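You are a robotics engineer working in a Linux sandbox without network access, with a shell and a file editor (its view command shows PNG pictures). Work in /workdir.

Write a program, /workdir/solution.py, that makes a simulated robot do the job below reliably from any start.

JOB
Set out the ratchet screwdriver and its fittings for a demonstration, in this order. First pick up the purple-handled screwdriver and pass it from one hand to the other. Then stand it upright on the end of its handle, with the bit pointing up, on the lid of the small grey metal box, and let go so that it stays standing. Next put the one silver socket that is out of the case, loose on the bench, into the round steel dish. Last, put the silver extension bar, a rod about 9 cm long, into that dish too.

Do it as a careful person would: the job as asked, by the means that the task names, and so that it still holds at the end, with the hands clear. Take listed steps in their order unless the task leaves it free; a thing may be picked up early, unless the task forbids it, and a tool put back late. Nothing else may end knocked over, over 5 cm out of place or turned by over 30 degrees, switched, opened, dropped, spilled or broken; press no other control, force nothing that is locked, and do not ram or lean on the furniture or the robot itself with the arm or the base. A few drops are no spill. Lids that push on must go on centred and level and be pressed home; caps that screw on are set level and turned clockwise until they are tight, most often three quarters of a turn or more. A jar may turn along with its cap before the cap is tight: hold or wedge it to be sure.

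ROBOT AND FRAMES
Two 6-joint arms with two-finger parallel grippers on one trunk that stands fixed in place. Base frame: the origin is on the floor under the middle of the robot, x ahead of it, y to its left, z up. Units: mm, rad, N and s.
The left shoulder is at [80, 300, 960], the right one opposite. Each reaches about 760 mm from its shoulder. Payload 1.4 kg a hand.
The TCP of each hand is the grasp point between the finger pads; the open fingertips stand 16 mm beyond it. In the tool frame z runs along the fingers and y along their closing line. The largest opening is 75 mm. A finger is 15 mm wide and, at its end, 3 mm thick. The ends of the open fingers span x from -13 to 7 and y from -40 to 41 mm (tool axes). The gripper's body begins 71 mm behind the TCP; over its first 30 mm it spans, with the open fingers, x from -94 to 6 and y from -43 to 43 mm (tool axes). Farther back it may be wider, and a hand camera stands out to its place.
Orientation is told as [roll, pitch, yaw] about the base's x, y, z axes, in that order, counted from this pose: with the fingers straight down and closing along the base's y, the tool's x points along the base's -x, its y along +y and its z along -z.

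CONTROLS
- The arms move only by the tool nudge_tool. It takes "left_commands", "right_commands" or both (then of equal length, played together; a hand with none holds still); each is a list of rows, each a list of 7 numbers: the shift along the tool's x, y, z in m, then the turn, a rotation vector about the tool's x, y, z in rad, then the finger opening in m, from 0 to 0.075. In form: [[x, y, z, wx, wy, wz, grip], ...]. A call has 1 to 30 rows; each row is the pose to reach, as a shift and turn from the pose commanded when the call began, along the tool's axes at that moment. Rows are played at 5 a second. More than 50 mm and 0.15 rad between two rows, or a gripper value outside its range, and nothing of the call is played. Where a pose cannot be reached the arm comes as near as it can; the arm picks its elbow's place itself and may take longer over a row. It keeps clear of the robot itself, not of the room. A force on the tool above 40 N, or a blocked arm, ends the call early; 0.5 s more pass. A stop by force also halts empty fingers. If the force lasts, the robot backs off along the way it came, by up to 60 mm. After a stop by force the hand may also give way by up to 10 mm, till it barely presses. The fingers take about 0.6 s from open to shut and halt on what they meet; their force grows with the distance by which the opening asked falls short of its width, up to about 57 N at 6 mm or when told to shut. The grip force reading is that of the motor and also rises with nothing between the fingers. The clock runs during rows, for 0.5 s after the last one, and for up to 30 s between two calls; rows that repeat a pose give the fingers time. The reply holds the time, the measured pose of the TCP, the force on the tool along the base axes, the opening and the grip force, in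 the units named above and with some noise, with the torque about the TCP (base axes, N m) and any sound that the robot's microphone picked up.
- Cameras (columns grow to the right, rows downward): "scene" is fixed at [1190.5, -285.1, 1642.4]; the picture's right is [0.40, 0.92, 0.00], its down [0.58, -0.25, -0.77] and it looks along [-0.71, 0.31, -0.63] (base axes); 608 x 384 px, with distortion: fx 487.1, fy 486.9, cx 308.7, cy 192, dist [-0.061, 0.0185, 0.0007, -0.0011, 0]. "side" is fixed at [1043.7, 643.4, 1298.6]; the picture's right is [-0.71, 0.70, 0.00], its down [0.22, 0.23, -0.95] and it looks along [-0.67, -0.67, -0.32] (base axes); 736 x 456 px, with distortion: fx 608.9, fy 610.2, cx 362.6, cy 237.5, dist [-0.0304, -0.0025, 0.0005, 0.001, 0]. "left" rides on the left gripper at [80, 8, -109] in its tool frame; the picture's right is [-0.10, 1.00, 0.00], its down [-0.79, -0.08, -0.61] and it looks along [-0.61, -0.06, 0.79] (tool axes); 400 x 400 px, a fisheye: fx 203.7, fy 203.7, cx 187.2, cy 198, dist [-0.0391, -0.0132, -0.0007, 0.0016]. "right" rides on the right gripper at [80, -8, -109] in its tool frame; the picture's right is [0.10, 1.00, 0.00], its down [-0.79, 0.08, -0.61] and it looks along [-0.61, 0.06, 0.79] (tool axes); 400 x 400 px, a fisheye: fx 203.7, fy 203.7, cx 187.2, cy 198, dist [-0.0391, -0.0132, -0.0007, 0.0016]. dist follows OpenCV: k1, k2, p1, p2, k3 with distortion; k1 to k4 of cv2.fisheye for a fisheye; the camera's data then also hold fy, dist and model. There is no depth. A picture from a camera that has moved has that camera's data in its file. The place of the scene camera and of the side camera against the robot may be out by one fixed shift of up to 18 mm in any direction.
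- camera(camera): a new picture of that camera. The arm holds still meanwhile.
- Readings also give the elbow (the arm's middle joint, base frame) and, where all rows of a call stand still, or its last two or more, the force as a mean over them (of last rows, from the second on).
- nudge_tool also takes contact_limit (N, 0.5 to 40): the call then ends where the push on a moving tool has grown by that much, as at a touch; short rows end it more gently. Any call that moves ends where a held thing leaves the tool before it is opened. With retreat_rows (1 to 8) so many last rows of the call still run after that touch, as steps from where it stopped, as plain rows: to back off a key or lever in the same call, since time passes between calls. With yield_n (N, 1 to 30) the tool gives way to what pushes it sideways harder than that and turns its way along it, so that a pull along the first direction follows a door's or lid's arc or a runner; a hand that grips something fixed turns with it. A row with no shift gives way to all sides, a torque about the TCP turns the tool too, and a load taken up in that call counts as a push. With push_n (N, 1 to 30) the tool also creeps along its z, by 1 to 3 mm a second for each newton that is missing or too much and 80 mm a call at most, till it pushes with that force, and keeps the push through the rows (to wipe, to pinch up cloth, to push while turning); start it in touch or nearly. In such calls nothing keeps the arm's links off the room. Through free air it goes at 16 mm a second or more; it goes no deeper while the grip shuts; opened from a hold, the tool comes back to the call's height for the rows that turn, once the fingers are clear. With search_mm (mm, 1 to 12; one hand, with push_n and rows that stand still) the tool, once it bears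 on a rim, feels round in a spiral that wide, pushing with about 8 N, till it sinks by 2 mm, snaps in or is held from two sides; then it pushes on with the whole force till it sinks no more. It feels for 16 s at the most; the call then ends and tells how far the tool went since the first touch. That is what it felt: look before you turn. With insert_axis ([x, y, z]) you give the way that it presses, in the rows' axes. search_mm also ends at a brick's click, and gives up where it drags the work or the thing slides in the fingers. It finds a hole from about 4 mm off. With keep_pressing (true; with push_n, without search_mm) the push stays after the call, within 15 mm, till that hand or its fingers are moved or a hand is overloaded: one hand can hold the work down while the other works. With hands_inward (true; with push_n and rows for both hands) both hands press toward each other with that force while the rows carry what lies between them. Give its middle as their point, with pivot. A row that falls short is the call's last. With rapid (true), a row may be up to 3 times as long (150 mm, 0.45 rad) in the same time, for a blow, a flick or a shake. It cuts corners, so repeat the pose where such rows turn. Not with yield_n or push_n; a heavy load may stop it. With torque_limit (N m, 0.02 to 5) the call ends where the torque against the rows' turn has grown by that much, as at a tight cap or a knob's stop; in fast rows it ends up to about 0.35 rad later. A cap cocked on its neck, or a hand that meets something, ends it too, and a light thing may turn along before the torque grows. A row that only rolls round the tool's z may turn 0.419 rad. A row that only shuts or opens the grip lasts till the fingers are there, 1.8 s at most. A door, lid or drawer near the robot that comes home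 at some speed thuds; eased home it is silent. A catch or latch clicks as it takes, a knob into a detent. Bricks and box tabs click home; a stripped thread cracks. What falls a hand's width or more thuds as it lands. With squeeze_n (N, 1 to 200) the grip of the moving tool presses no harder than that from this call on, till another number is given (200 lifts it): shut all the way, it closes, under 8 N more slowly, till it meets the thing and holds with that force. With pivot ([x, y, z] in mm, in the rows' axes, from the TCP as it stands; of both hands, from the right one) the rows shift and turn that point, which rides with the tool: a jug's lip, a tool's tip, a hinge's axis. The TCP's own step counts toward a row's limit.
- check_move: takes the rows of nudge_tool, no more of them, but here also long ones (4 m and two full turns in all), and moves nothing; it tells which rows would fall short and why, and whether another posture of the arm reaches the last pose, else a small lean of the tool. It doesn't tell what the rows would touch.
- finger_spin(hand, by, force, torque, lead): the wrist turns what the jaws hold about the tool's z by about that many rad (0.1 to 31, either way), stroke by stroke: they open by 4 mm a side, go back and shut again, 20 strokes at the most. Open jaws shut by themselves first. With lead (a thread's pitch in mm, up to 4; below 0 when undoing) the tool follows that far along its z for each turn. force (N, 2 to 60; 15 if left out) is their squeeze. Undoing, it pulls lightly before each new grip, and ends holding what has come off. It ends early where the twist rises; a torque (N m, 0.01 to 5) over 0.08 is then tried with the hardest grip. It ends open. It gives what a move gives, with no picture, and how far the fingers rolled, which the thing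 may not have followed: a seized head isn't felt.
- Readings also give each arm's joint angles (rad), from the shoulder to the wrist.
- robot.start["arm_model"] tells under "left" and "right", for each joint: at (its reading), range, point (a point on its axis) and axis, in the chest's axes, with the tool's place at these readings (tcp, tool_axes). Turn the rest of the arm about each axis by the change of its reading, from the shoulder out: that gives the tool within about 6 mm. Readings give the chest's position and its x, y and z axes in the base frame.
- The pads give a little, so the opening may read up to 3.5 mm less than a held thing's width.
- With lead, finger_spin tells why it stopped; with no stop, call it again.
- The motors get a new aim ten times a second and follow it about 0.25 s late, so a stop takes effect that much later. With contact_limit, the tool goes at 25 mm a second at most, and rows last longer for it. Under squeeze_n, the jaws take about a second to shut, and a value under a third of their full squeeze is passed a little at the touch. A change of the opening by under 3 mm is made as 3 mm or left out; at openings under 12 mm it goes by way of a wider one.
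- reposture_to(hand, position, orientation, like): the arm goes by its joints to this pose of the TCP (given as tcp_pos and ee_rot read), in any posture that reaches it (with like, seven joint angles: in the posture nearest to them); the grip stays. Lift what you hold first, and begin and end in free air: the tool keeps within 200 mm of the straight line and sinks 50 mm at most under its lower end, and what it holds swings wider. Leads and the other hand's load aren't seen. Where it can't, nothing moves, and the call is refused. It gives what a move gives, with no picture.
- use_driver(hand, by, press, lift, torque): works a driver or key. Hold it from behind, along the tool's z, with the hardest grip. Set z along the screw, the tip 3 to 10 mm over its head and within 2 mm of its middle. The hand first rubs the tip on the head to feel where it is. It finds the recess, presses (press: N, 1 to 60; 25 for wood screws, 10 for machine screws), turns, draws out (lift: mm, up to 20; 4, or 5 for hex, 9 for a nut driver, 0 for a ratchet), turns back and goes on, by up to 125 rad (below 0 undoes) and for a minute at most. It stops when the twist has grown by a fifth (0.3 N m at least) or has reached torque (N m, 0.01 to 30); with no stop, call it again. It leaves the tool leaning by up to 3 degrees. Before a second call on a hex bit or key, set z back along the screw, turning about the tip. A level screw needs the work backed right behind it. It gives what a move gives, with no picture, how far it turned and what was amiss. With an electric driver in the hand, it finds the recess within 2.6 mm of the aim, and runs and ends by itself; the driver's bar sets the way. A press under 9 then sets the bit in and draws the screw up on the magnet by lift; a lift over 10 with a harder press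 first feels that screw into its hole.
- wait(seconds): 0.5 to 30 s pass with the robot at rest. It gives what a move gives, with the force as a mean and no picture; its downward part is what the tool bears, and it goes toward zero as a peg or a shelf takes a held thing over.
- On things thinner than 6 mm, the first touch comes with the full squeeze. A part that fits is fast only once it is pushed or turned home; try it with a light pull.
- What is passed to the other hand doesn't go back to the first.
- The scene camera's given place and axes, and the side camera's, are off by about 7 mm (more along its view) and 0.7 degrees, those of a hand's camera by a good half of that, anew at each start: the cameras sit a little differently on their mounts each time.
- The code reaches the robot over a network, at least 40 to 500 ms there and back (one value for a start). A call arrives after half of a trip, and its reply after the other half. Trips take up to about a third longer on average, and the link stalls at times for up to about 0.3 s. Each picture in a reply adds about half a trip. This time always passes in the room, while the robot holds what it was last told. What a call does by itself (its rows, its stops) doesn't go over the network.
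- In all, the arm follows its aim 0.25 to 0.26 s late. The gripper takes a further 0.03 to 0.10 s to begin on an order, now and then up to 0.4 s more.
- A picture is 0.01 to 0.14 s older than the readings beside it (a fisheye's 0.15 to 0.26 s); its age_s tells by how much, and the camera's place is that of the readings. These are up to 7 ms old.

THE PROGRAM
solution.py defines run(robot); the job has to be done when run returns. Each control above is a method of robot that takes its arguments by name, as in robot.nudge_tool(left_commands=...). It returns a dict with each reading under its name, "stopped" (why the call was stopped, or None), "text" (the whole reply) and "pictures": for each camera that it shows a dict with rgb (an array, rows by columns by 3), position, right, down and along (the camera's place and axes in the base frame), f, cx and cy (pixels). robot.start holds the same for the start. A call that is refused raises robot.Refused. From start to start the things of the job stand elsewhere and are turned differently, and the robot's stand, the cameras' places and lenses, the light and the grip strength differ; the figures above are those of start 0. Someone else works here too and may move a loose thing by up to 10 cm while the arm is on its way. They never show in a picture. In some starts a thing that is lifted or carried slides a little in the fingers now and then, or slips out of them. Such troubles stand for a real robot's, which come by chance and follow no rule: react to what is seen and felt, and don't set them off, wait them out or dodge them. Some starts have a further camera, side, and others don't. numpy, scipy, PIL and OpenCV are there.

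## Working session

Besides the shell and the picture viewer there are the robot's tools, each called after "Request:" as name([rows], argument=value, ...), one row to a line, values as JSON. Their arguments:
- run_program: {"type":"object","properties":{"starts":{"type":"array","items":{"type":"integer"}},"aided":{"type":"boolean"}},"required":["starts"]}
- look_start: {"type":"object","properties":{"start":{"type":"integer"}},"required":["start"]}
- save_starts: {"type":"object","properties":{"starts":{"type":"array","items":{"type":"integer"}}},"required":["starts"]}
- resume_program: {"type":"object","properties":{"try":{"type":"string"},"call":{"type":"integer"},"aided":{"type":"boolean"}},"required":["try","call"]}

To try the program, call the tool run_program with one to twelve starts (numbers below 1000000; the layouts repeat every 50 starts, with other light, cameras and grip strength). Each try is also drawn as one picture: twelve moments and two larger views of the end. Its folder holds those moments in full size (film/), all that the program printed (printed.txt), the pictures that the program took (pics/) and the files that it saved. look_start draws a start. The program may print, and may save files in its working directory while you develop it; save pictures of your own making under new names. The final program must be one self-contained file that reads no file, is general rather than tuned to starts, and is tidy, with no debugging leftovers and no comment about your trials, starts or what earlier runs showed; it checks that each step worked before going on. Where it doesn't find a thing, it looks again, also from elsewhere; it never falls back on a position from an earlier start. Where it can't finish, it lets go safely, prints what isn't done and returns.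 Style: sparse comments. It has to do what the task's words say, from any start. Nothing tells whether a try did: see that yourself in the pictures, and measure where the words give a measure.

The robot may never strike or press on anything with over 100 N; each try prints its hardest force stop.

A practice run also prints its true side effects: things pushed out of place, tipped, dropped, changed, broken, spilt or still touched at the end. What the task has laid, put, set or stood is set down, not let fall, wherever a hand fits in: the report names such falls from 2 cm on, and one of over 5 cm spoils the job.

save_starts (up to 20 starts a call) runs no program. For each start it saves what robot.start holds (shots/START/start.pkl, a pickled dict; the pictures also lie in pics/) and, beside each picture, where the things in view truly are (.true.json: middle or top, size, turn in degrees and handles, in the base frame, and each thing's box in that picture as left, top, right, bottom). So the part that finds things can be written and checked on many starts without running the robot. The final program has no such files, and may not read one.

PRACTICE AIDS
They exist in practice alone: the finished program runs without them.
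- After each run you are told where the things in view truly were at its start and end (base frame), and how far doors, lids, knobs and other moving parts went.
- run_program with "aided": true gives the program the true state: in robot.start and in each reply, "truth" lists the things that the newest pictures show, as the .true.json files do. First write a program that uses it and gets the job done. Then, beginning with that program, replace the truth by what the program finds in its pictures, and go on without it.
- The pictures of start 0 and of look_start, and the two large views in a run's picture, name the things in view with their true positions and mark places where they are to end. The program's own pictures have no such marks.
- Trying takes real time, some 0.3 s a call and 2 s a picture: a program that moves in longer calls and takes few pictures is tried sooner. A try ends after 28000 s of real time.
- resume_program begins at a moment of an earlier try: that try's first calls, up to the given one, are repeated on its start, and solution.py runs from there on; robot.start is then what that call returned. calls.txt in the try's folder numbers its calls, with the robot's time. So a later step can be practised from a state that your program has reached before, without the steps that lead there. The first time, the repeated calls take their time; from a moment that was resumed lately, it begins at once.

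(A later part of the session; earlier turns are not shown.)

View /tmp/m0.png

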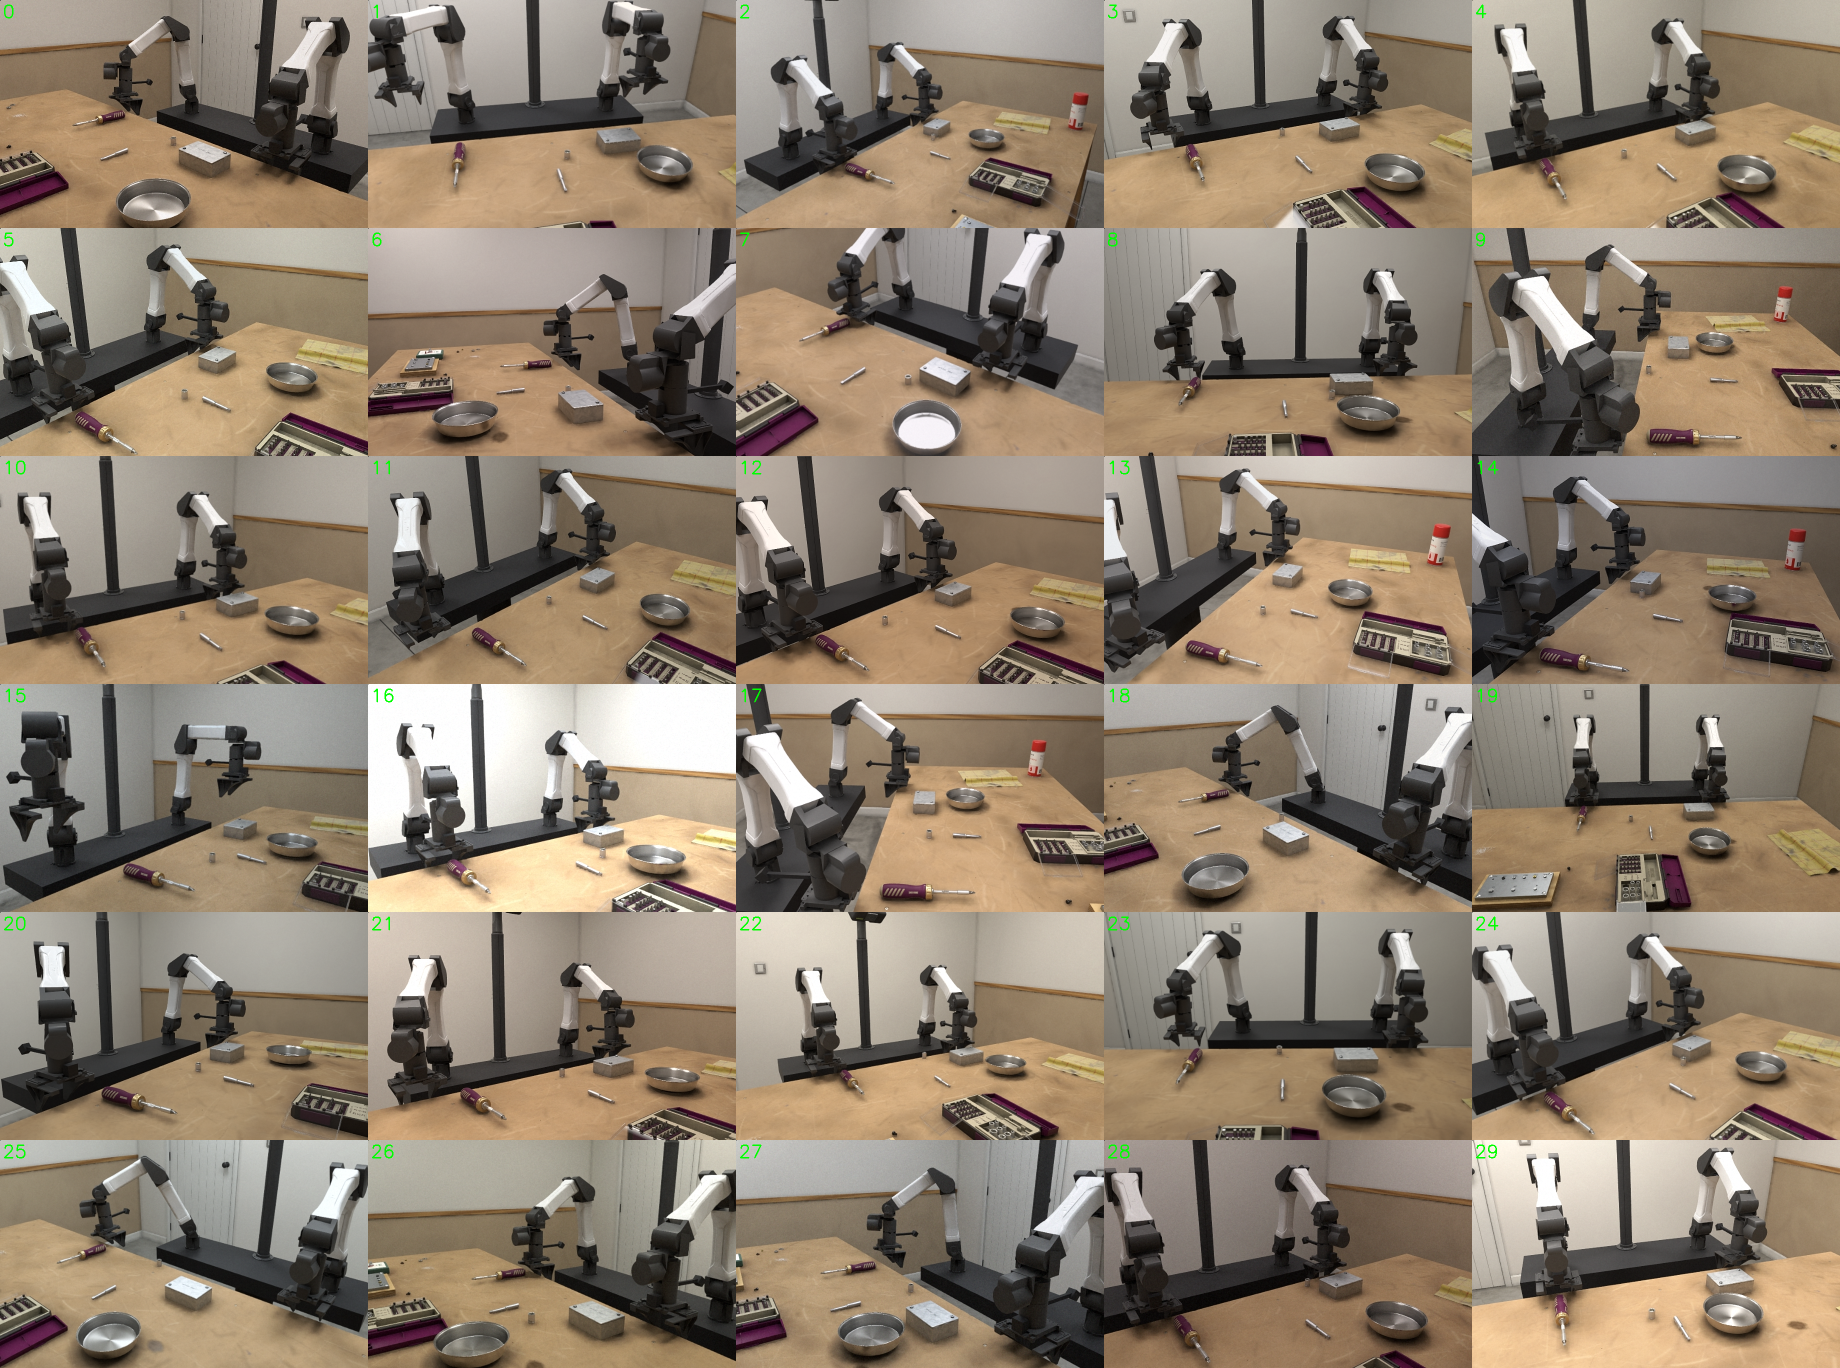

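View /tmp/m1.png

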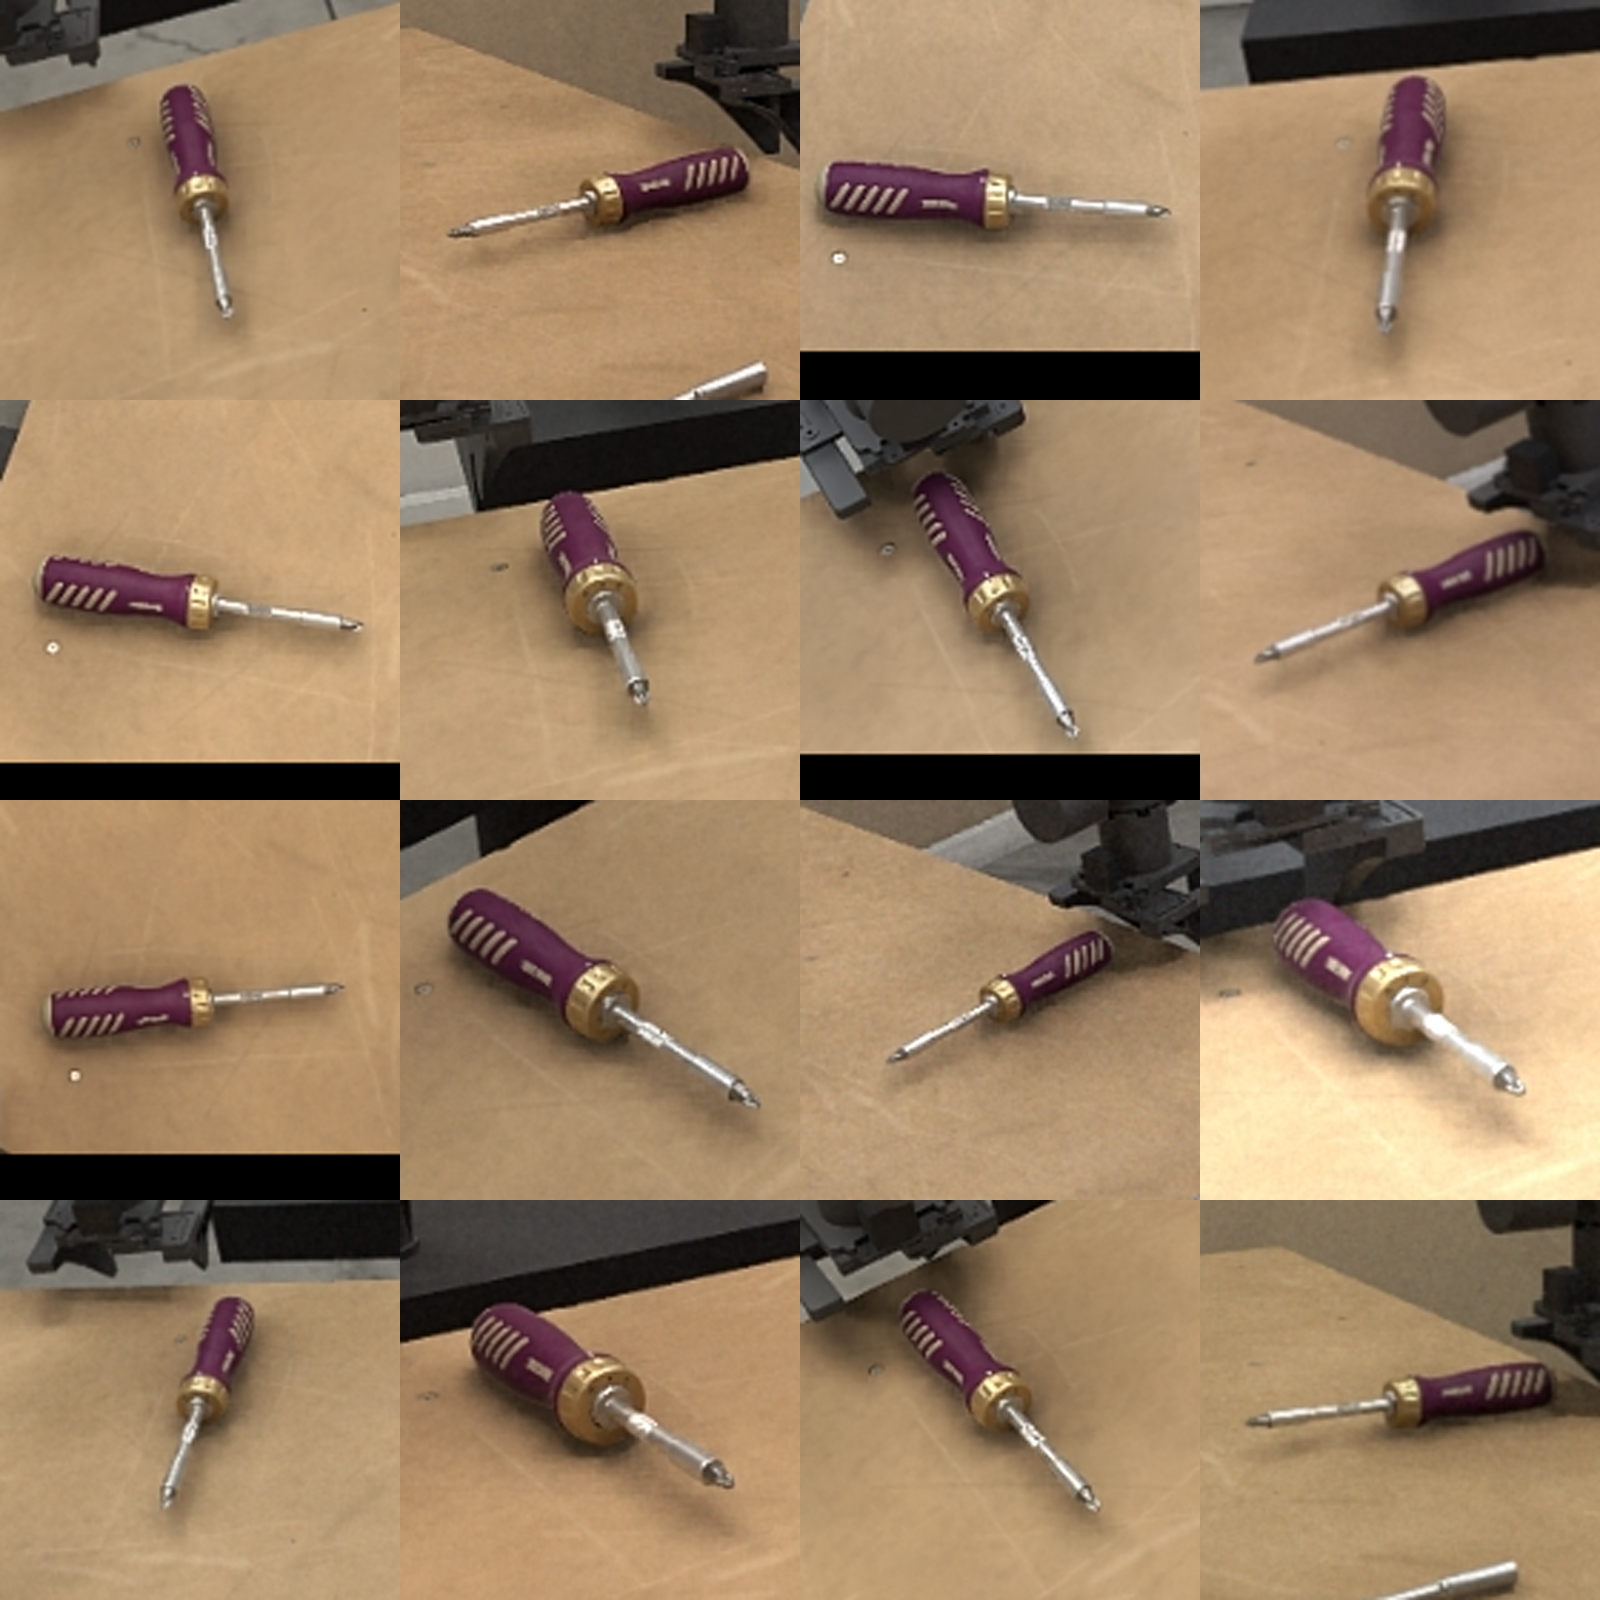

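```bash
mkdir -p /workdir/dev && cd /workdir && cat > dev/kin0.py <<'E'
import numpy as np
from scipy.spatial.transform import Rotation as Rot
R0=np.diag([-1.,1,-1])
def pose(p,R):
    T=np.eye(4);T[:3,:3]=R;T[:3,3]=p;return T
def read(r,h):
    return pose(r[h+'_tcp_pos'],Rot.from_euler('xyz',r[h+'_ee_rot']).as_matrix()@R0)
def Rz(a): return Rot.from_rotvec([0,0,a]).as_matrix()
def Ry(a): return Rot.from_rotvec([0,a,0]).as_matrix()
def Rx(a): return Rot.from_rotvec([a,0,0]).as_matrix()
L1,L2,L3,L4,OFF=264.,252.3,73.8,166.5,44.
def fk(h,q):
    b=np.array([60,300 if h=='left' else -300,960.])
    A=Rz(q[0])
    p1=b+A@[20,0,0]
    p2=p1+A@Ry(q[1])@[0,0,L1]
    p3=p2+A@Ry(q[1]+q[2]-0.24)@[0,0,L2]
    B=A@Ry(q[1]+q[2]+q[3])
    p4=p3+B@[0,0,L3]
    C=B@Rx(q[4])@Rz(q[5])
    return pose(p4+C@[OFF,0,L4],C)
def ik(h,T):
    b=np.array([60,300 if h=='left' else -300,960.])
    R=T[:3,:3];w=T[:3,3]-R@[OFF,0,L4]-b
    q0=np.arctan2(w[1],w[0]);M=Rz(-q0)@R
    q4=-np.arcsin(M[1,2]);s=np.arctan2(M[0,2],M[2,2])%(2*np.pi)
    q5=np.arctan2(M[1,0],M[1,1])
    r=np.hypot(w[0],w[1])-20-L3*np.sin(s);z=w[2]-L3*np.cos(s)
    c=(r*r+z*z-L1*L1-L2*L2)/(2*L1*L2)
    if abs(c)>1: return None
    e=np.arccos(c);q1=np.arctan2(r,z)-np.arctan2(L2*np.sin(e),L1+L2*np.cos(e))
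    return np.array([q0,q1,e+.24,s-q1-e-.24,q4,q5])
E
cat > /tmp/a.py <<'E'
import sys;sys.path.insert(0,'dev')
from kin0 import *
import pickle
np.set_printoptions(precision=3,suppress=True,linewidth=150)
for s in [0,1,7,15,18,25]:
    d=pickle.load(open(f'shots/{s}/start.pkl','rb'))
    for h in ['left','right']:
        T=read(d,h);q=ik(h,T);print(s,h,d[h+'_ee_rot'],q,d[h+'_joint angles'],np.abs(fk(h,q)-T).max().round(5))
        m=d['arm_model'][h];P=np.array(m['point']);print('   ',np.linalg.norm(P[3]-P[1]),np.linalg.norm(P[4]-P[3]),np.array(m['tool_axes'])@(m['tcp']-P[6]),np.array(m['tool_axes'])@(m['tcp']-P[5]),np.array(m['tool_axes'])@(m['tcp']-P[4]))
E
python3 /tmp/a.py; python3 --version; python3 -c "import torch" ; python3 -c "import sklearn"; python3 -c "import matplotlib"; which gcc g++
```

```text
0 left [-0.009, -0.005, -0.002] [0.005 0.137 2.062 0.938 0.009 0.007] [-0.005, 0.138, 0.0, 2.063, 0.937, 1.562, -0.005] 0.0
    263.98011288731584 252.31537804898062 [ 44.002  -0.049 130.998] [ 83.565  -0.266 166.318] [ 44.105   0.646 240.292]
0 right [-0.012, 0.004, -0.003] [-0.497  0.186  2.006  0.947  0.012 -0.494] [-0.497, 0.187, 0.0, 2.007, 0.948, 1.583, -0.492] 0.0
    263.9701687691243 252.19655033326683 [ 43.932  -0.074 130.999] [ 78.758  18.585 166.336] [ 43.559   0.694 240.294]
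1 left [0.005, 0.0, -0.002] [ 0.003  0.084  1.527  1.531 -0.005  0.005] [-0.003, 0.084, 0.0, 1.527, 1.531, 1.576, -0.005] 0.0
    264.02657063257857 252.24694249881406 [ 44.001   0.009 130.999] [ 83.501  -0.232 166.295] [ 44.002  -0.393 240.299]
1 right [-0.009, 0.0, -0.005] [-0.63   0.023  1.585  1.529  0.007 -0.625] [-0.632, 0.023, 0.0, 1.585, 1.529, 1.578, -0.627] 0.0
    263.97191138452587 252.22807139571128 [ 44.07    0.084 131.02 ] [ 76.082  23.22  166.334] [ 43.745   0.415 240.325]
7 left [0.007, -0.008, 0.002] [ 0.005  0.131  2.05   0.953 -0.007  0.003] [-0.005, 0.129, 0.0, 2.049, 0.953, 1.578, -0.003] 0.0
    264.0244685630482 252.25055004895432 [ 44.034   0.01  130.99 ] [ 83.57   -0.171 166.318] [ 44.061  -0.49  240.289]
7 right [-0.01, -0.024, -0.01] [-0.007  0.133  2.055  0.929  0.01   0.003] [-0.007, 0.133, 0.0, 2.056, 0.929, 1.581, 0.003] 0.0
    264.0301687307721 252.27328435646925 [ 43.995  -0.046 130.978] [ 83.464  -0.215 166.33 ] [ 44.058   0.665 240.313]
15 left [0.005, -0.002, -0.001] [ 0.003  0.083  1.526  1.53  -0.005  0.004] [-0.003, 0.084, 0.0, 1.525, 1.531, 1.576, -0.005] 0.0
    264.02655169508995 252.28753437298485 [ 44.037  -0.078 131.024] [ 83.501  -0.215 166.253] [ 44.034  -0.369 240.325]
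15 right [0.004, -0.007, -0.005] [-0.632  0.024  1.585  1.529 -0.007 -0.627] [-0.632, 0.024, 0.0, 1.585, 1.531, 1.564, -0.627] 0.0
    263.9752071691582 252.22436440597883 [ 44.057  -0.027 131.017] [ 76.014  23.196 166.376] [ 44.267  -0.352 240.32 ]
18 left [-0.007, 0.0, -0.002] [0.005 0.137 2.066 0.938 0.007 0.007] [-0.003, 0.138, 0.0, 2.065, 0.939, 1.564, -0.005] 0.0
    264.03505449087623 252.19486513408634 [ 43.994   0.068 131.04 ] [ 83.465  -0.17  166.274] [ 44.006   0.567 240.341]
18 right [0.005, 0.0, -0.005] [-0.757  0.473  1.616  1.057 -0.004 -0.752] [-0.757, 0.473, 0.0, 1.614, 1.056, 1.566, -0.752] 0.0
    264.0133519350868 252.2530079107086 [ 44.009  -0.001 130.97 ] [ 72.865  26.978 166.291] [ 44.298  -0.281 240.271]
25 left [-0.003, 0.009, 0.007] [ 0.003  0.13   2.05   0.97   0.003 -0.004] [-0.003, 0.131, 0.0, 2.051, 0.97, 1.567, 0.003] 0.0
    263.9642968281885 252.20765254052068 [ 43.961   0.064 130.915] [ 83.427   0.19  166.287] [ 43.924   0.331 240.215]
25 right [-0.007, 0.003, 0.0] [-0.815  0.459  1.623  1.057  0.007 -0.815] [-0.815, 0.459, 0.0, 1.623, 1.058, 1.578, -0.815] 0.0
    263.98236683536265 252.24048049430925 [ 43.981  -0.024 131.047] [ 71.084  28.679 166.36 ] [ 43.731   0.243 240.35 ]
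Python 3.13.15Traceback (most recent call last):
  File "<string>", line 1, in <module>
    import torch
ModuleNotFoundError: No module named 'torch'
Traceback (most recent call last):
  File "<string>", line 1, in <module>
    import sklearn
ModuleNotFoundError: No module named 'sklearn'
Traceback (most recent call last):
  File "<string>", line 1, in <module>
    import matplotlib
ModuleNotFoundError: No module named 'matplotlib'
which: no gcc in (/usr/local/sbin:/usr/local/bin:/usr/sbin:/usr/bin:/sbin:/bin)
which: no g++ in (/usr/local/sbin:/usr/local/bin:/usr/sbin:/usr/bin:/sbin:/bin)
```

```bash
cd /workdir && cat > dev/exp_common.py <<'E'
import pickle
class Arm:
    def __init__(s,robot):
        s.r=robot;s.last=robot.start;s.cmd={h:read(robot.start,h) for h in('left','right')};s.grip={'left':.075,'right':.075};s.n=0;s.log=[]
    def note(s,tag,r):
        s.last=r
        s.log.append((tag,{k:v for k,v in r.items()},{h:T.copy() for h,T in s.cmd.items()}))
    def save(s):
        pickle.dump(s.log,open('log.pkl','wb'))
    def rep(s,h,tag=''):
        T=read(s.last,h);C=s.cmd[h]
        print(tag,h,'t',s.last['time'],'pos',T[:3,3].round(1),'err',(T[:3,3]-C[:3,3]).round(1),np.degrees(Rot.from_matrix(T[:3,:3]@C[:3,:3].T).as_rotvec()).round(1),'F',s.last[h+'_wrist_force'],'w',s.last[h+'_grip_width'],s.last[h+'_grip_force'],'stop',s.last['stopped'])
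    def path(s,h,Ts,grip=None,**kw):
        if grip is not None: s.grip[h]=grip
        for i in range(0,len(Ts),30):
            rows=[]
            for T in Ts[i:i+30]:
                D=np.linalg.inv(s.cmd[h])@T
                rows.append([*map(float,D[:3,3]/1000),*map(float,Rot.from_matrix(D[:3,:3]).as_rotvec()),s.grip[h]])
            r=s.r.nudge_tool(**{h+'_commands':rows},**kw)
            s.cmd[h]=Ts[i:i+30][-1]
            s.note('move',r)
        s.rep(h)
        return r
    def line(s,h,T,step=30,turn=.1,**kw):
        A=s.cmd[h];w=Rot.from_matrix(A[:3,:3].T@T[:3,:3]).as_rotvec()
        n=int(max(1,np.ceil(np.linalg.norm(T[:3,3]-A[:3,3])/step),np.ceil(np.linalg.norm(w)/turn)))
        return s.path(h,[pose(A[:3,3]+(T[:3,3]-A[:3,3])*k/n,A[:3,:3]@Rot.from_rotvec(w*k/n).as_matrix()) for k in range(1,n+1)],**kw)
    def joints(s,h,T,**kw):
        a,b=ik(h,s.cmd[h]),ik(h,T)
        n=1
        while True:
            Ts=[fk(h,a+(b-a)*k/n) for k in range(n+1)]
            if all(np.linalg.norm(A[:3,3]-B[:3,3])<35 and Rot.from_matrix(A[:3,:3].T@B[:3,:3]).magnitude()<.12 for A,B in zip(Ts,Ts[1:])):break
            n+=1
        return s.path(h,Ts[1:],**kw)
    def cam(s,c,tag=''):
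        r=s.r.camera(camera=c);s.note('cam '+c+' '+tag,r);return r
def tool(yaw,pitch,roll=0):
    return Rz(np.radians(yaw))@Ry(-np.radians(pitch))@R0@Rz(np.radians(roll))
def thing(r,name):
    t=r['truth']
    if isinstance(t,dict): t=t['things']
    return next(x for x in t if x['name']==name)
E
cat > dev/e1.py <<'E'
def run(robot):
    a=Arm(robot)
    print(robot.start['truth'])
    print(dir(robot))
    sd=np.array(thing(robot.start,'ratchet screwdriver')['centre'])
    for h in('left','right'):
        T=a.cmd[h].copy();T[2,3]=1020;T[0,3]-=10
        r=a.line(h,T)
    print(r['text']);print(r.keys(), r['pictures'].keys())
    r=a.cam('scene');print(r['text']);print(r.keys())
    a.joints('right',pose(sd+[0,0,100],tool(0,10)));a.cam('right')
    a.joints('left',pose([480,150,1060],tool(-20,20)));a.cam('left')
    a.line('right',pose(sd+[-15,0,50],tool(0,25)));a.cam('right')
    a.line('right',pose(sd+[-15,0,5],tool(0,25)));a.cam('right')
    a.line('right',a.cmd['right'],grip=0);a.cam('right')
    a.line('right',pose(sd+[-15,0,100],tool(0,25)));a.cam('right');a.cam('scene');a.cam('side')
    a.joints('left',pose([420,-60,1060],tool(-60,50)));a.cam('left')
    a.joints('right',pose([430,-150,1060],tool(50,50)));a.cam('right');a.cam('left');a.cam('scene');a.cam('side')
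    a.joints('left',pose([420,150,1100],tool(0,40)));a.cam('left')
    a.line('left',a.cmd['left'],grip=0.0);a.cam('left')
    a.line('left',a.cmd['left'],grip=0.03);a.cam('left')
    a.save()
E
cat dev/kin0.py dev/exp_common.py dev/e1.py > solution.py
```

```text
(no output)
```

Request:
run_program(starts=[0], aided=true)

```text
start 0: the program ran to its end; ended at 22 s after 30 calls; force stops 0; side effects: driver is still touched; picture: runs/003_start0/film.png
truly, at the start (base frame, mm): ratchet screwdriver middle [452.0, -350.0, 916.0], turned -90.0 degrees; box cover plate middle [480.0, 150.0, 941.0], turned -90.0 degrees; thirteen millimetre socket middle [446.0, -9.0, 912.0], turned -175.0 degrees; steel parts dish middle [717.0, 225.0, 921.0], turned -60.0 degrees; extension bar middle [624.0, -69.0, 906.0], turned -90.0 degrees; front cover screw middle [452.0, 198.0, 941.0], turned -90.0 degrees; die-cast box middle [480.0, 150.0, 920.0], turned -90.0 degrees; ratchet collar middle [513.0, -350.0, 917.0], turned to -0.0 degrees (shut -24.0, open 24.0); back cover screw middle [508.0, 102.0, 941.0], turned -90.0 degrees; magnetic bit holder middle [560.0, -350.0, 919.0], turned to -0.0 degrees (shut 0.0, open 360.0); cross-head bit middle [606.0, -350.0, 920.0], turned -90.0 degrees
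truly, at the end (base frame, mm): ratchet screwdriver middle [431.0, -136.0, 1043.0], turned -41.0 degrees; box cover plate middle [480.0, 150.0, 941.0], turned -90.0 degrees; thirteen millimetre socket middle [446.0, -9.0, 912.0], turned -175.0 degrees; steel parts dish middle [717.0, 225.0, 921.0], turned -60.0 degrees; extension bar middle [624.0, -69.0, 906.0], turned -90.0 degrees; ratchet collar middle [470.0, -90.0, 1048.0], turned to 0.0 degrees (shut -24.0, open 24.0); magnetic bit holder middle [501.0, -54.0, 1052.0], turned to -0.0 degrees (shut 0.0, open 360.0); front cover screw middle [452.0, 198.0, 941.0], turned -90.0 degrees; cross-head bit middle [530.0, -19.0, 1056.0], turned -41.0 degrees; die-cast box middle [480.0, 150.0, 920.0], turned -90.0 degrees; back cover screw middle [508.0, 102.0, 941.0], turned -90.0 degrees; hex bit middle [824.0, -161.0, 925.0], turned -90.0 degrees; hex bit middle [824.0, -150.0, 925.0], turned -90.0 degrees; socket adaptor middle [824.0, -183.0, 925.0], turned -90.0 degrees; hex bit middle [824.0, -139.0, 925.0], turned -90.0 degrees; hex bit middle [824.0, -128.0, 925.0], turned -90.0 degrees
truly, parts that move: ratchet collar turns from -24 (shut) to 24 (open) degrees: -0 at the start, -0 to -0 on the way, 0 at the end; magnetic bit holder turns from 0 (shut) to 360 (open) degrees: -0 at the start, -0 to -0 on the way, -0 at the end; clear bit cover turns from 0 (shut) to 200 (open) degrees: 200 at the start, 200 to 200 on the way, 200 at the end
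0.0]
left_wrist_force: [-1.4, -0.6, -3.0]
left_moment: [-0.03, 0.0, -0.02]
left_grip_width: 74.9
left_grip_force: 0.0
left_joint angles: [-0.007, 0.047, 0.0, 1.63, 1.471, 1.562, -0.007]
left_elbow: [91.8, 300.3, 1223.8]
right_tcp_pos: [271.8, -444.9, 1015.3]
right_ee_rot: [-0.005, 0.016, -0.005]
right_wrist_force: [0.1, 0.0, -3.2]
right_moment: [0.01, -0.04, -0.05]
right_grip_width: 74.9
right_grip_force: 0.1
right_joint angles: [-0.51, 0.101, 0.0, 1.581, 1.47, 1.583, -0.503]
right_elbow: [100.9, -323.1, 1222.9]
right joints allow a turn about the tool's z of: [2.793, -1.571]
chest position: [-0.1, 0.1, 960.1]
chest axes: [[1.0, 0.0, 0.0], [0.0, 1.0, 0.0], [0.0, 0.0, 1.0]]
dict_keys(['stopped', 'text', 'time', 'left_tcp_pos', 'left_ee_rot', 'left_wrist_force', 'left_moment', 'left_grip_width', 'left_grip_force', 'left_joint angles', 'left_elbow', 'right_tcp_pos', 'right_ee_rot', 'right_wrist_force', 'right_moment', 'right_grip_width', 'right_grip_force', 'right_joint angles', 'right_elbow', "right joints allow a turn about the tool's z of", 'chest position', 'chest axes', 'truth', 'pictures']) dict_keys([])
taken
dict_keys(['stopped', 'text', 'taken', 'truth', 'pictures'])
 right t 5.2 pos [ 448.2 -351.7 1018. ] err [-3.8 -1.7  2. ] [-0.1  0.3 -0. ] F [3.1, -0.4, 2.6] w 74.9 0.1 stop None
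 left t 7.0 pos [ 424.5  226.1 1057. ] err [-55.5  76.1  -3. ] [1.6 7.1 8.4] F [-5.9, 1.2, -4.9] w 74.9 0.1 stop None
 right t 8.4 pos [ 438.  -350.4  964.5] err [ 1.  -0.4 -1.5] [-0.3  0.5 -0.3] F [7.3, -0.4, 2.1] w 74.9 0.0 stop None
 right t 9.4 pos [ 438.9 -350.6  926.9] err [ 1.9 -0.6  5.9] [-0.5 -0.7 -0.3] F [2.9, -0.4, 2.4] w 74.9 0.0 stop None
 right t 10.8 pos [ 437.7 -350.   925.2] err [0.7 0.  4.2] [-0.2 -0.5 -0.2] F [-1.8, -0.1, 1.2] w 31.2 57.1 stop None
 right t 12.2 pos [ 431.8 -348.9 1007.4] err [-5.2  1.1 -8.6] [ 0.3  2.2 -0.2] F [-3.1, 0.8, -4.0] w 30.0 56.6 stop None
 left t 14.7 pos [ 396.2   10.3 1051. ] err [-23.8  70.3  -9. ] [2.4 8.1 8.7] F [5.9, -2.8, 4.1] w 74.9 0.1 stop None
 right t 17.1 pos [ 425.8 -154.  1047. ] err [ -4.2  -4.  -13. ] [-1.4  3.  -1. ] F [3.8, -0.2, 1.1] w 30.0 57.0 stop None
 left t 19.9 pos [ 372.   213.6 1099.2] err [-48.   63.6  -0.8] [1.9 8.  7.2] F [2.6, -1.6, 0.4] w 74.9 0.1 stop None
 left t 21.2 pos [ 372.   214.9 1099.5] err [-48.   64.9  -0.5] [1.9 7.9 7.9] F [-0.5, 0.0, -2.2] w 0.0 42.8 stop None
 left t 22.2 pos [ 372.   215.1 1099.5] err [-48.   65.1  -0.5] [1.9 7.9 7.8] F [0.2, -1.0, -2.2] w 30.0 0.1 stop None
```

```bash
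cd /workdir; ls runs/003_start0 runs/003_start0/*/ | head -80; cat runs/003_start0/calls.txt | cut -c1-200 | head -12; cat > /tmp/a.py <<'E'
import sys;sys.path.insert(0,'dev')
from kin0 import *
import pickle
np.set_printoptions(precision=3,suppress=True,linewidth=150)
L=pickle.load(open('runs/003_start0/log.pkl','rb'))
print(L[5][1]['text']); print(ik('left',L[5][2]['left']))
print(L[6][1]['pictures']['left'].keys())
print(L[6][1]['truth'][:2])
E
python3 /tmp/a.py
```

```text
runs/003_start0:
calls.txt
film
film.png
log.pkl
pics
printed.txt
solution.py

runs/003_start0/film/:
00_0s.png
01_0s.png
02_3s.png
03_3s.png
04_8s.png
05_8s.png
06_12s.png
07_12s.png
08_17s.png
09_17s.png
10_22s.png
11_22s.png

runs/003_start0/pics/:
000_left.json
000_left.png
000_right.json
000_right.png
000_scene.json
000_scene.png
000_side.json
000_side.png
003_scene.json
003_scene.png
005_right.json
005_right.png
007_left.json
007_left.png
010_right.json
010_right.png
012_right.json
012_right.png
014_right.json
014_right.png
016_right.json
016_right.png
017_scene.json
017_scene.png
018_side.json
018_side.png
020_left.json
020_left.png
022_right.json
022_right.png
023_left.json
023_left.png
024_scene.json
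024_scene.png
025_side.json
025_side.png
027_left.json
027_left.png
029_left.json
029_left.png
031_left.json
031_left.png
1 1.6 s nudge_tool
2 3.1 s nudge_tool
3 3.2 s camera
4 5.2 s nudge_tool
5 5.2 s camera
6 7.0 s nudge_tool
7 7.1 s camera
8 8.4 s nudge_tool
9 8.4 s camera
10 9.4 s nudge_tool
11 9.4 s camera
12 10.8 s nudge_tool
time: 7.0
left_tcp_pos: [424.5, 226.1, 1057.0]
left_ee_rot: [-0.007, -0.222, -0.201]
left_wrist_force: [-5.9, 1.2, -4.9]
left_moment: [-0.03, -0.05, -0.04]
left_grip_width: 74.9
left_grip_force: 0.1
left_joint angles: [0.197, 0.435, 0.0, 0.963, 1.522, 1.564, -0.005]
left_elbow: [188.2, 274.1, 1199.8]
left hand out of reach, approached as far as the arm can: row 6 (row 6: joint 4 at its end (1 is at the shoulder); short by 19.0 mm and 0.035 rad)
right_tcp_pos: [449.0, -350.7, 1017.9]
right_ee_rot: [-0.004, -0.171, 0.002]
right_wrist_force: [-1.9, -0.9, -0.7]
right_moment: [-0.06, 0.07, 0.06]
right_grip_width: 74.9
right_grip_force: 0.0
right_joint angles: [-0.124, 0.531, 0.0, 0.981, 1.461, 1.552, -0.124]
right_elbow: [211.8, -318.8, 1188.0]
left joints allow a turn about the tool's z of: [2.094, -2.094]
chest position: [-0.1, 0.1, 960.1]
chest axes: [[1.0, 0.0, 0.0], [0.0, 1.0, 0.0], [0.0, 0.0, 1.0]]
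[-0.343  0.761  0.416  1.616  0.002  0.006]
dict_keys(['position', 'right', 'down', 'along', 'f', 'cx', 'cy', 'fy', 'dist', 'model', 'age_s', 'rgb'])
[{'name': 'ratchet screwdriver', 'centre': [452.0, -350.0, 916.0], 'size': [35.0, 34.0, 107.0], 'yaw': -90.0, 'tilt': 88, 'foot_top_z': [897.0, 934.0]}, {'name': 'box cover plate', 'centre': [480.0, 150.0, 941.0], 'size': [120.0, 80.0, 3.0], 'yaw': -90.0, 'tilt': 0, 'foot_top_z': [940.0, 943.0]}]
```

View /workdir/runs/003_start0/film.png

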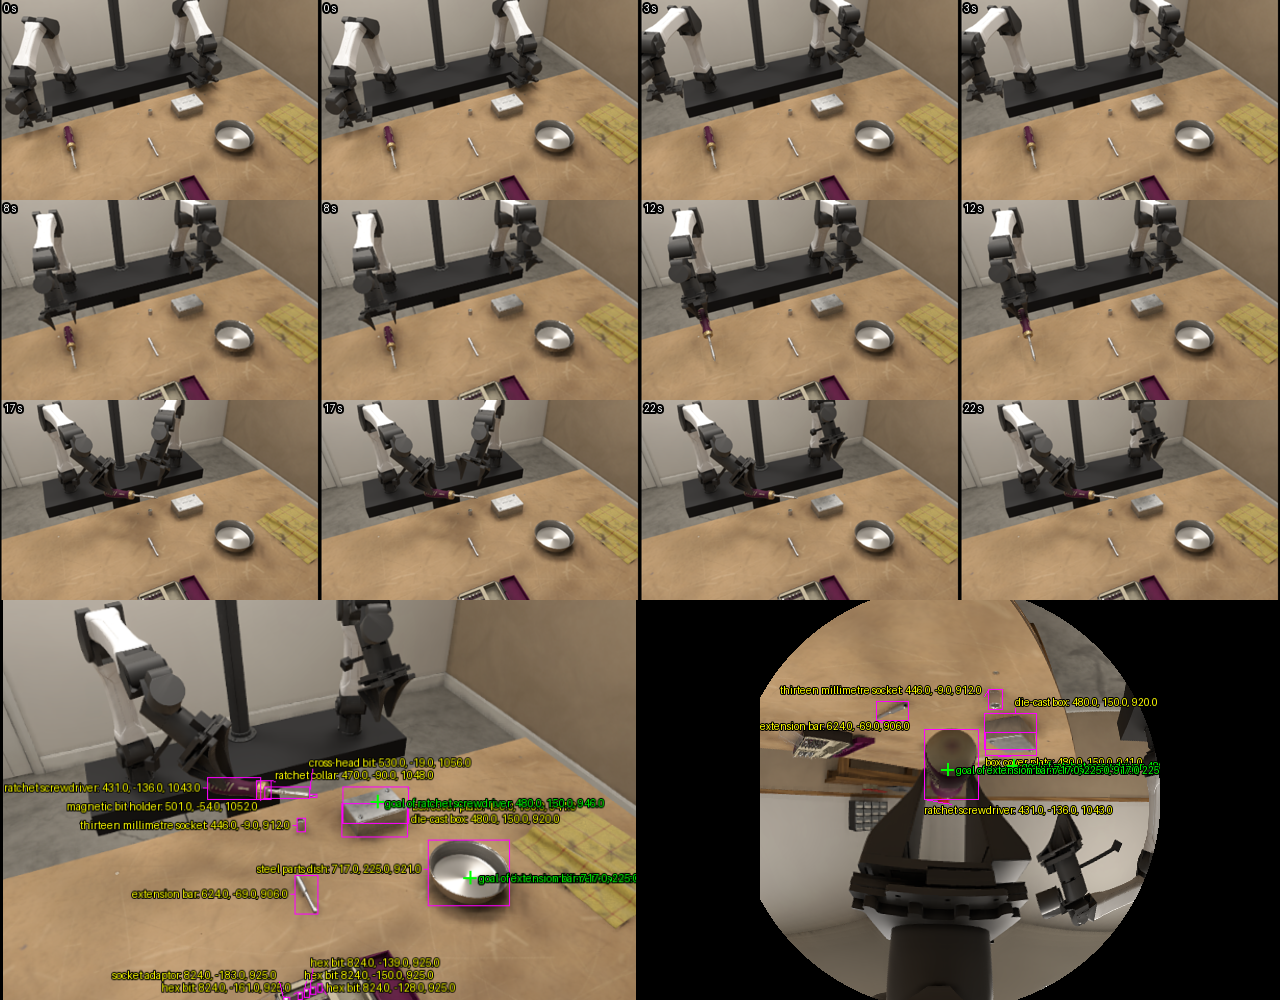

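```bash
cd /workdir; cat > dev/mont.py <<'E'
import sys,cv2,numpy as np,os
out=sys.argv[1];cols=int(sys.argv[2]);w=int(sys.argv[3])
ims=[]
for f in sys.argv[4:]:
    im=cv2.imread(f);h=round(im.shape[0]*w/im.shape[1])
    im=cv2.resize(im,(w,h),interpolation=cv2.INTER_CUBIC if w>im.shape[1] else cv2.INTER_AREA)
    p=f.split('/');cv2.putText(im,(p[1][:14]+' ' if p[0]=='runs' else '')+p[-1][:-4],(3,14),0,0.45,(0,255,0),1);ims.append(im)
H=max(i.shape[0] for i in ims)
ims=[cv2.copyMakeBorder(i,0,H-i.shape[0],0,0,0) for i in ims]
while len(ims)%cols: ims.append(np.zeros_like(ims[0]))
cv2.imwrite(out,np.vstack([np.hstack(ims[i:i+cols]) for i in range(0,len(ims),cols)]))
E
P=runs/003_start0/pics; python3 dev/mont.py /tmp/m0.png 4 450 $P/{005_right,007_left,010_right,012_right,014_right,016_right,020_left,022_right,023_left,027_left,029_left,031_left}.png
cat > /tmp/a.py <<'E'
import sys;sys.path.insert(0,'dev')
from kin0 import *
import pickle
np.set_printoptions(precision=3,suppress=True,linewidth=150)
L=pickle.load(open('runs/003_start0/log.pkl','rb'))
for tag,r,c in L:
    if 'right_tcp_pos' in r: T=read(r,'right')
    t={x['name']:x for x in r['truth']}
    if 'ratchet collar' in t and 'ratchet screwdriver' in t:
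        ax=np.array(t['ratchet collar']['axis']);p=np.array(t['ratchet screwdriver']['centre'])
        print(tag,T[:3,3],p,ax,'in tool',T[:3,:3].T@(p-T[:3,3]),T[:3,:3].T@ax, np.degrees(np.arctan2(T[:3,2]@ax,-T[:3,0]@ax)))
E
python3 /tmp/a.py
```

```text
move [ 281.8 -446.3  885.4] [ 452. -350.  916.] [1.   0.   0.03] in tool [-169.724   96.424  -32.778] [-1.     0.003 -0.036] -2.0640524023234996
move [ 271.8 -444.9 1015.3] [ 452. -350.  916.] [1.   0.   0.03] in tool [-181.289   96.281   95.932] [-0.999  0.005 -0.046] -2.636509289045926
cam scene  [ 271.8 -444.9 1015.3] [ 452. -350.  916.] [1.   0.   0.03] in tool [-181.289   96.281   95.932] [-0.999  0.005 -0.046] -2.636509289045926
move [ 448.2 -351.7 1018. ] [ 452. -350.  916.] [1.   0.   0.03] in tool [ 13.41    1.902 101.182] [-0.991  0.     0.139] 7.964613011217031
cam right  [ 448.2 -351.7 1018. ] [ 452. -350.  916.] [1.   0.   0.03] in tool [ 13.41    1.902 101.182] [-0.991  0.     0.139] 7.964613011217031
move [ 449.  -350.7 1017.9] [ 452. -350.  916.] [1.   0.   0.03] in tool [ 14.382   1.098 100.921] [-0.991 -0.001  0.141] 8.079606691886708
cam left  [ 449.  -350.7 1017.9] [ 452. -350.  916.] [1.   0.   0.03] in tool [ 14.382   1.098 100.921] [-0.991 -0.001  0.141] 8.079606691886708
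move [ 438.  -350.4  964.5] [ 452. -350.  916.] [1.   0.   0.03] in tool [ 7.394  0.692 49.933] [-0.922  0.005  0.388] 22.80318010452364
cam right  [ 438.  -350.4  964.5] [ 452. -350.  916.] [1.   0.   0.03] in tool [ 7.394  0.692 49.933] [-0.922  0.005  0.388] 22.80318010452364
move [ 438.9 -350.6  926.9] [ 452. -350.  916.] [1.   0.   0.03] in tool [-7.069  0.766 15.499] [-0.914  0.006  0.407] 24.005639446122526
cam right  [ 438.9 -350.6  926.9] [ 452. -350.  916.] [1.   0.   0.03] in tool [-7.069  0.766 15.499] [-0.914  0.006  0.407] 24.005639446122526
move [ 437.7 -350.   925.2] [ 452. -350.  916.] [1.   0.   0.03] in tool [-8.947  0.086 14.459] [-0.916  0.004  0.403] 23.77768934154367
cam right  [ 437.7 -350.   925.2] [ 452. -350.  916.] [1.   0.   0.03] in tool [-8.947  0.086 14.459] [-0.916  0.004  0.403] 23.77768934154367
move [ 431.8 -348.9 1007.4] [ 445. -348.  991.] [ 0.95  0.02 -0.31] in tool [-5.808  0.865 20.237] [-0.755  0.021  0.654] 40.88304299147055
cam right  [ 431.8 -348.9 1007.4] [ 445. -348.  991.] [ 0.95  0.02 -0.31] in tool [-5.808  0.865 20.237] [-0.755  0.021  0.654] 40.88304299147055
cam scene  [ 431.8 -348.9 1007.4] [ 445. -348.  991.] [ 0.95  0.02 -0.31] in tool [-5.808  0.865 20.237] [-0.755  0.021  0.654] 40.88304299147055
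cam side  [ 431.8 -348.9 1007.4] [ 445. -348.  991.] [ 0.95  0.02 -0.31] in tool [-5.808  0.865 20.237] [-0.755  0.021  0.654] 40.88304299147055
move [ 431.9 -349.  1007.6] [ 445. -348.  991.] [ 0.95  0.02 -0.31] in tool [-5.597  0.964 20.394] [-0.754  0.021  0.656] 40.99762504919958
cam left  [ 431.9 -349.  1007.6] [ 445. -348.  991.] [ 0.95  0.02 -0.31] in tool [-5.597  0.964 20.394] [-0.754  0.021  0.656] 40.99762504919958
move [ 425.8 -154.  1047. ] [ 431. -136. 1043.] [0.64 0.76 0.09] in tool [-8.526  7.782 15.29 ] [-0.743  0.018  0.665] 41.84791122000146
cam right  [ 425.8 -154.  1047. ] [ 431. -136. 1043.] [0.64 0.76 0.09] in tool [-8.526  7.782 15.29 ] [-0.743  0.018  0.665] 41.84791122000146
cam left  [ 425.8 -154.  1047. ] [ 431. -136. 1043.] [0.64 0.76 0.09] in tool [-8.526  7.782 15.29 ] [-0.743  0.018  0.665] 41.84791122000146
cam scene  [ 425.8 -154.  1047. ] [ 431. -136. 1043.] [0.64 0.76 0.09] in tool [-8.526  7.782 15.29 ] [-0.743  0.018  0.665] 41.84791122000146
cam side  [ 425.8 -154.  1047. ] [ 431. -136. 1043.] [0.64 0.76 0.09] in tool [-8.526  7.782 15.29 ] [-0.743  0.018  0.665] 41.84791122000146
move [ 425.7 -153.9 1046.9] [ 431. -136. 1043.] [0.64 0.76 0.09] in tool [-8.595  7.613 15.228] [-0.743  0.016  0.666] 41.84936735294186
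cam left  [ 425.7 -153.9 1046.9] [ 431. -136. 1043.] [0.64 0.76 0.09] in tool [-8.595  7.613 15.228] [-0.743  0.016  0.666] 41.84936735294186
move [ 425.6 -153.9 1046.8] [ 431. -136. 1043.] [0.64 0.76 0.09] in tool [-8.714  7.54  15.206] [-0.743  0.016  0.666] 41.84936735294186
cam left  [ 425.6 -153.9 1046.8] [ 431. -136. 1043.] [0.64 0.76 0.09] in tool [-8.714  7.54  15.206] [-0.743  0.016  0.666] 41.84936735294186
move [ 425.6 -153.9 1046.8] [ 431. -136. 1043.] [0.64 0.76 0.09] in tool [-8.714  7.54  15.206] [-0.743  0.016  0.666] 41.84936735294186
cam left  [ 425.6 -153.9 1046.8] [ 431. -136. 1043.] [0.64 0.76 0.09] in tool [-8.714  7.54  15.206] [-0.743  0.016  0.666] 41.84936735294186
```

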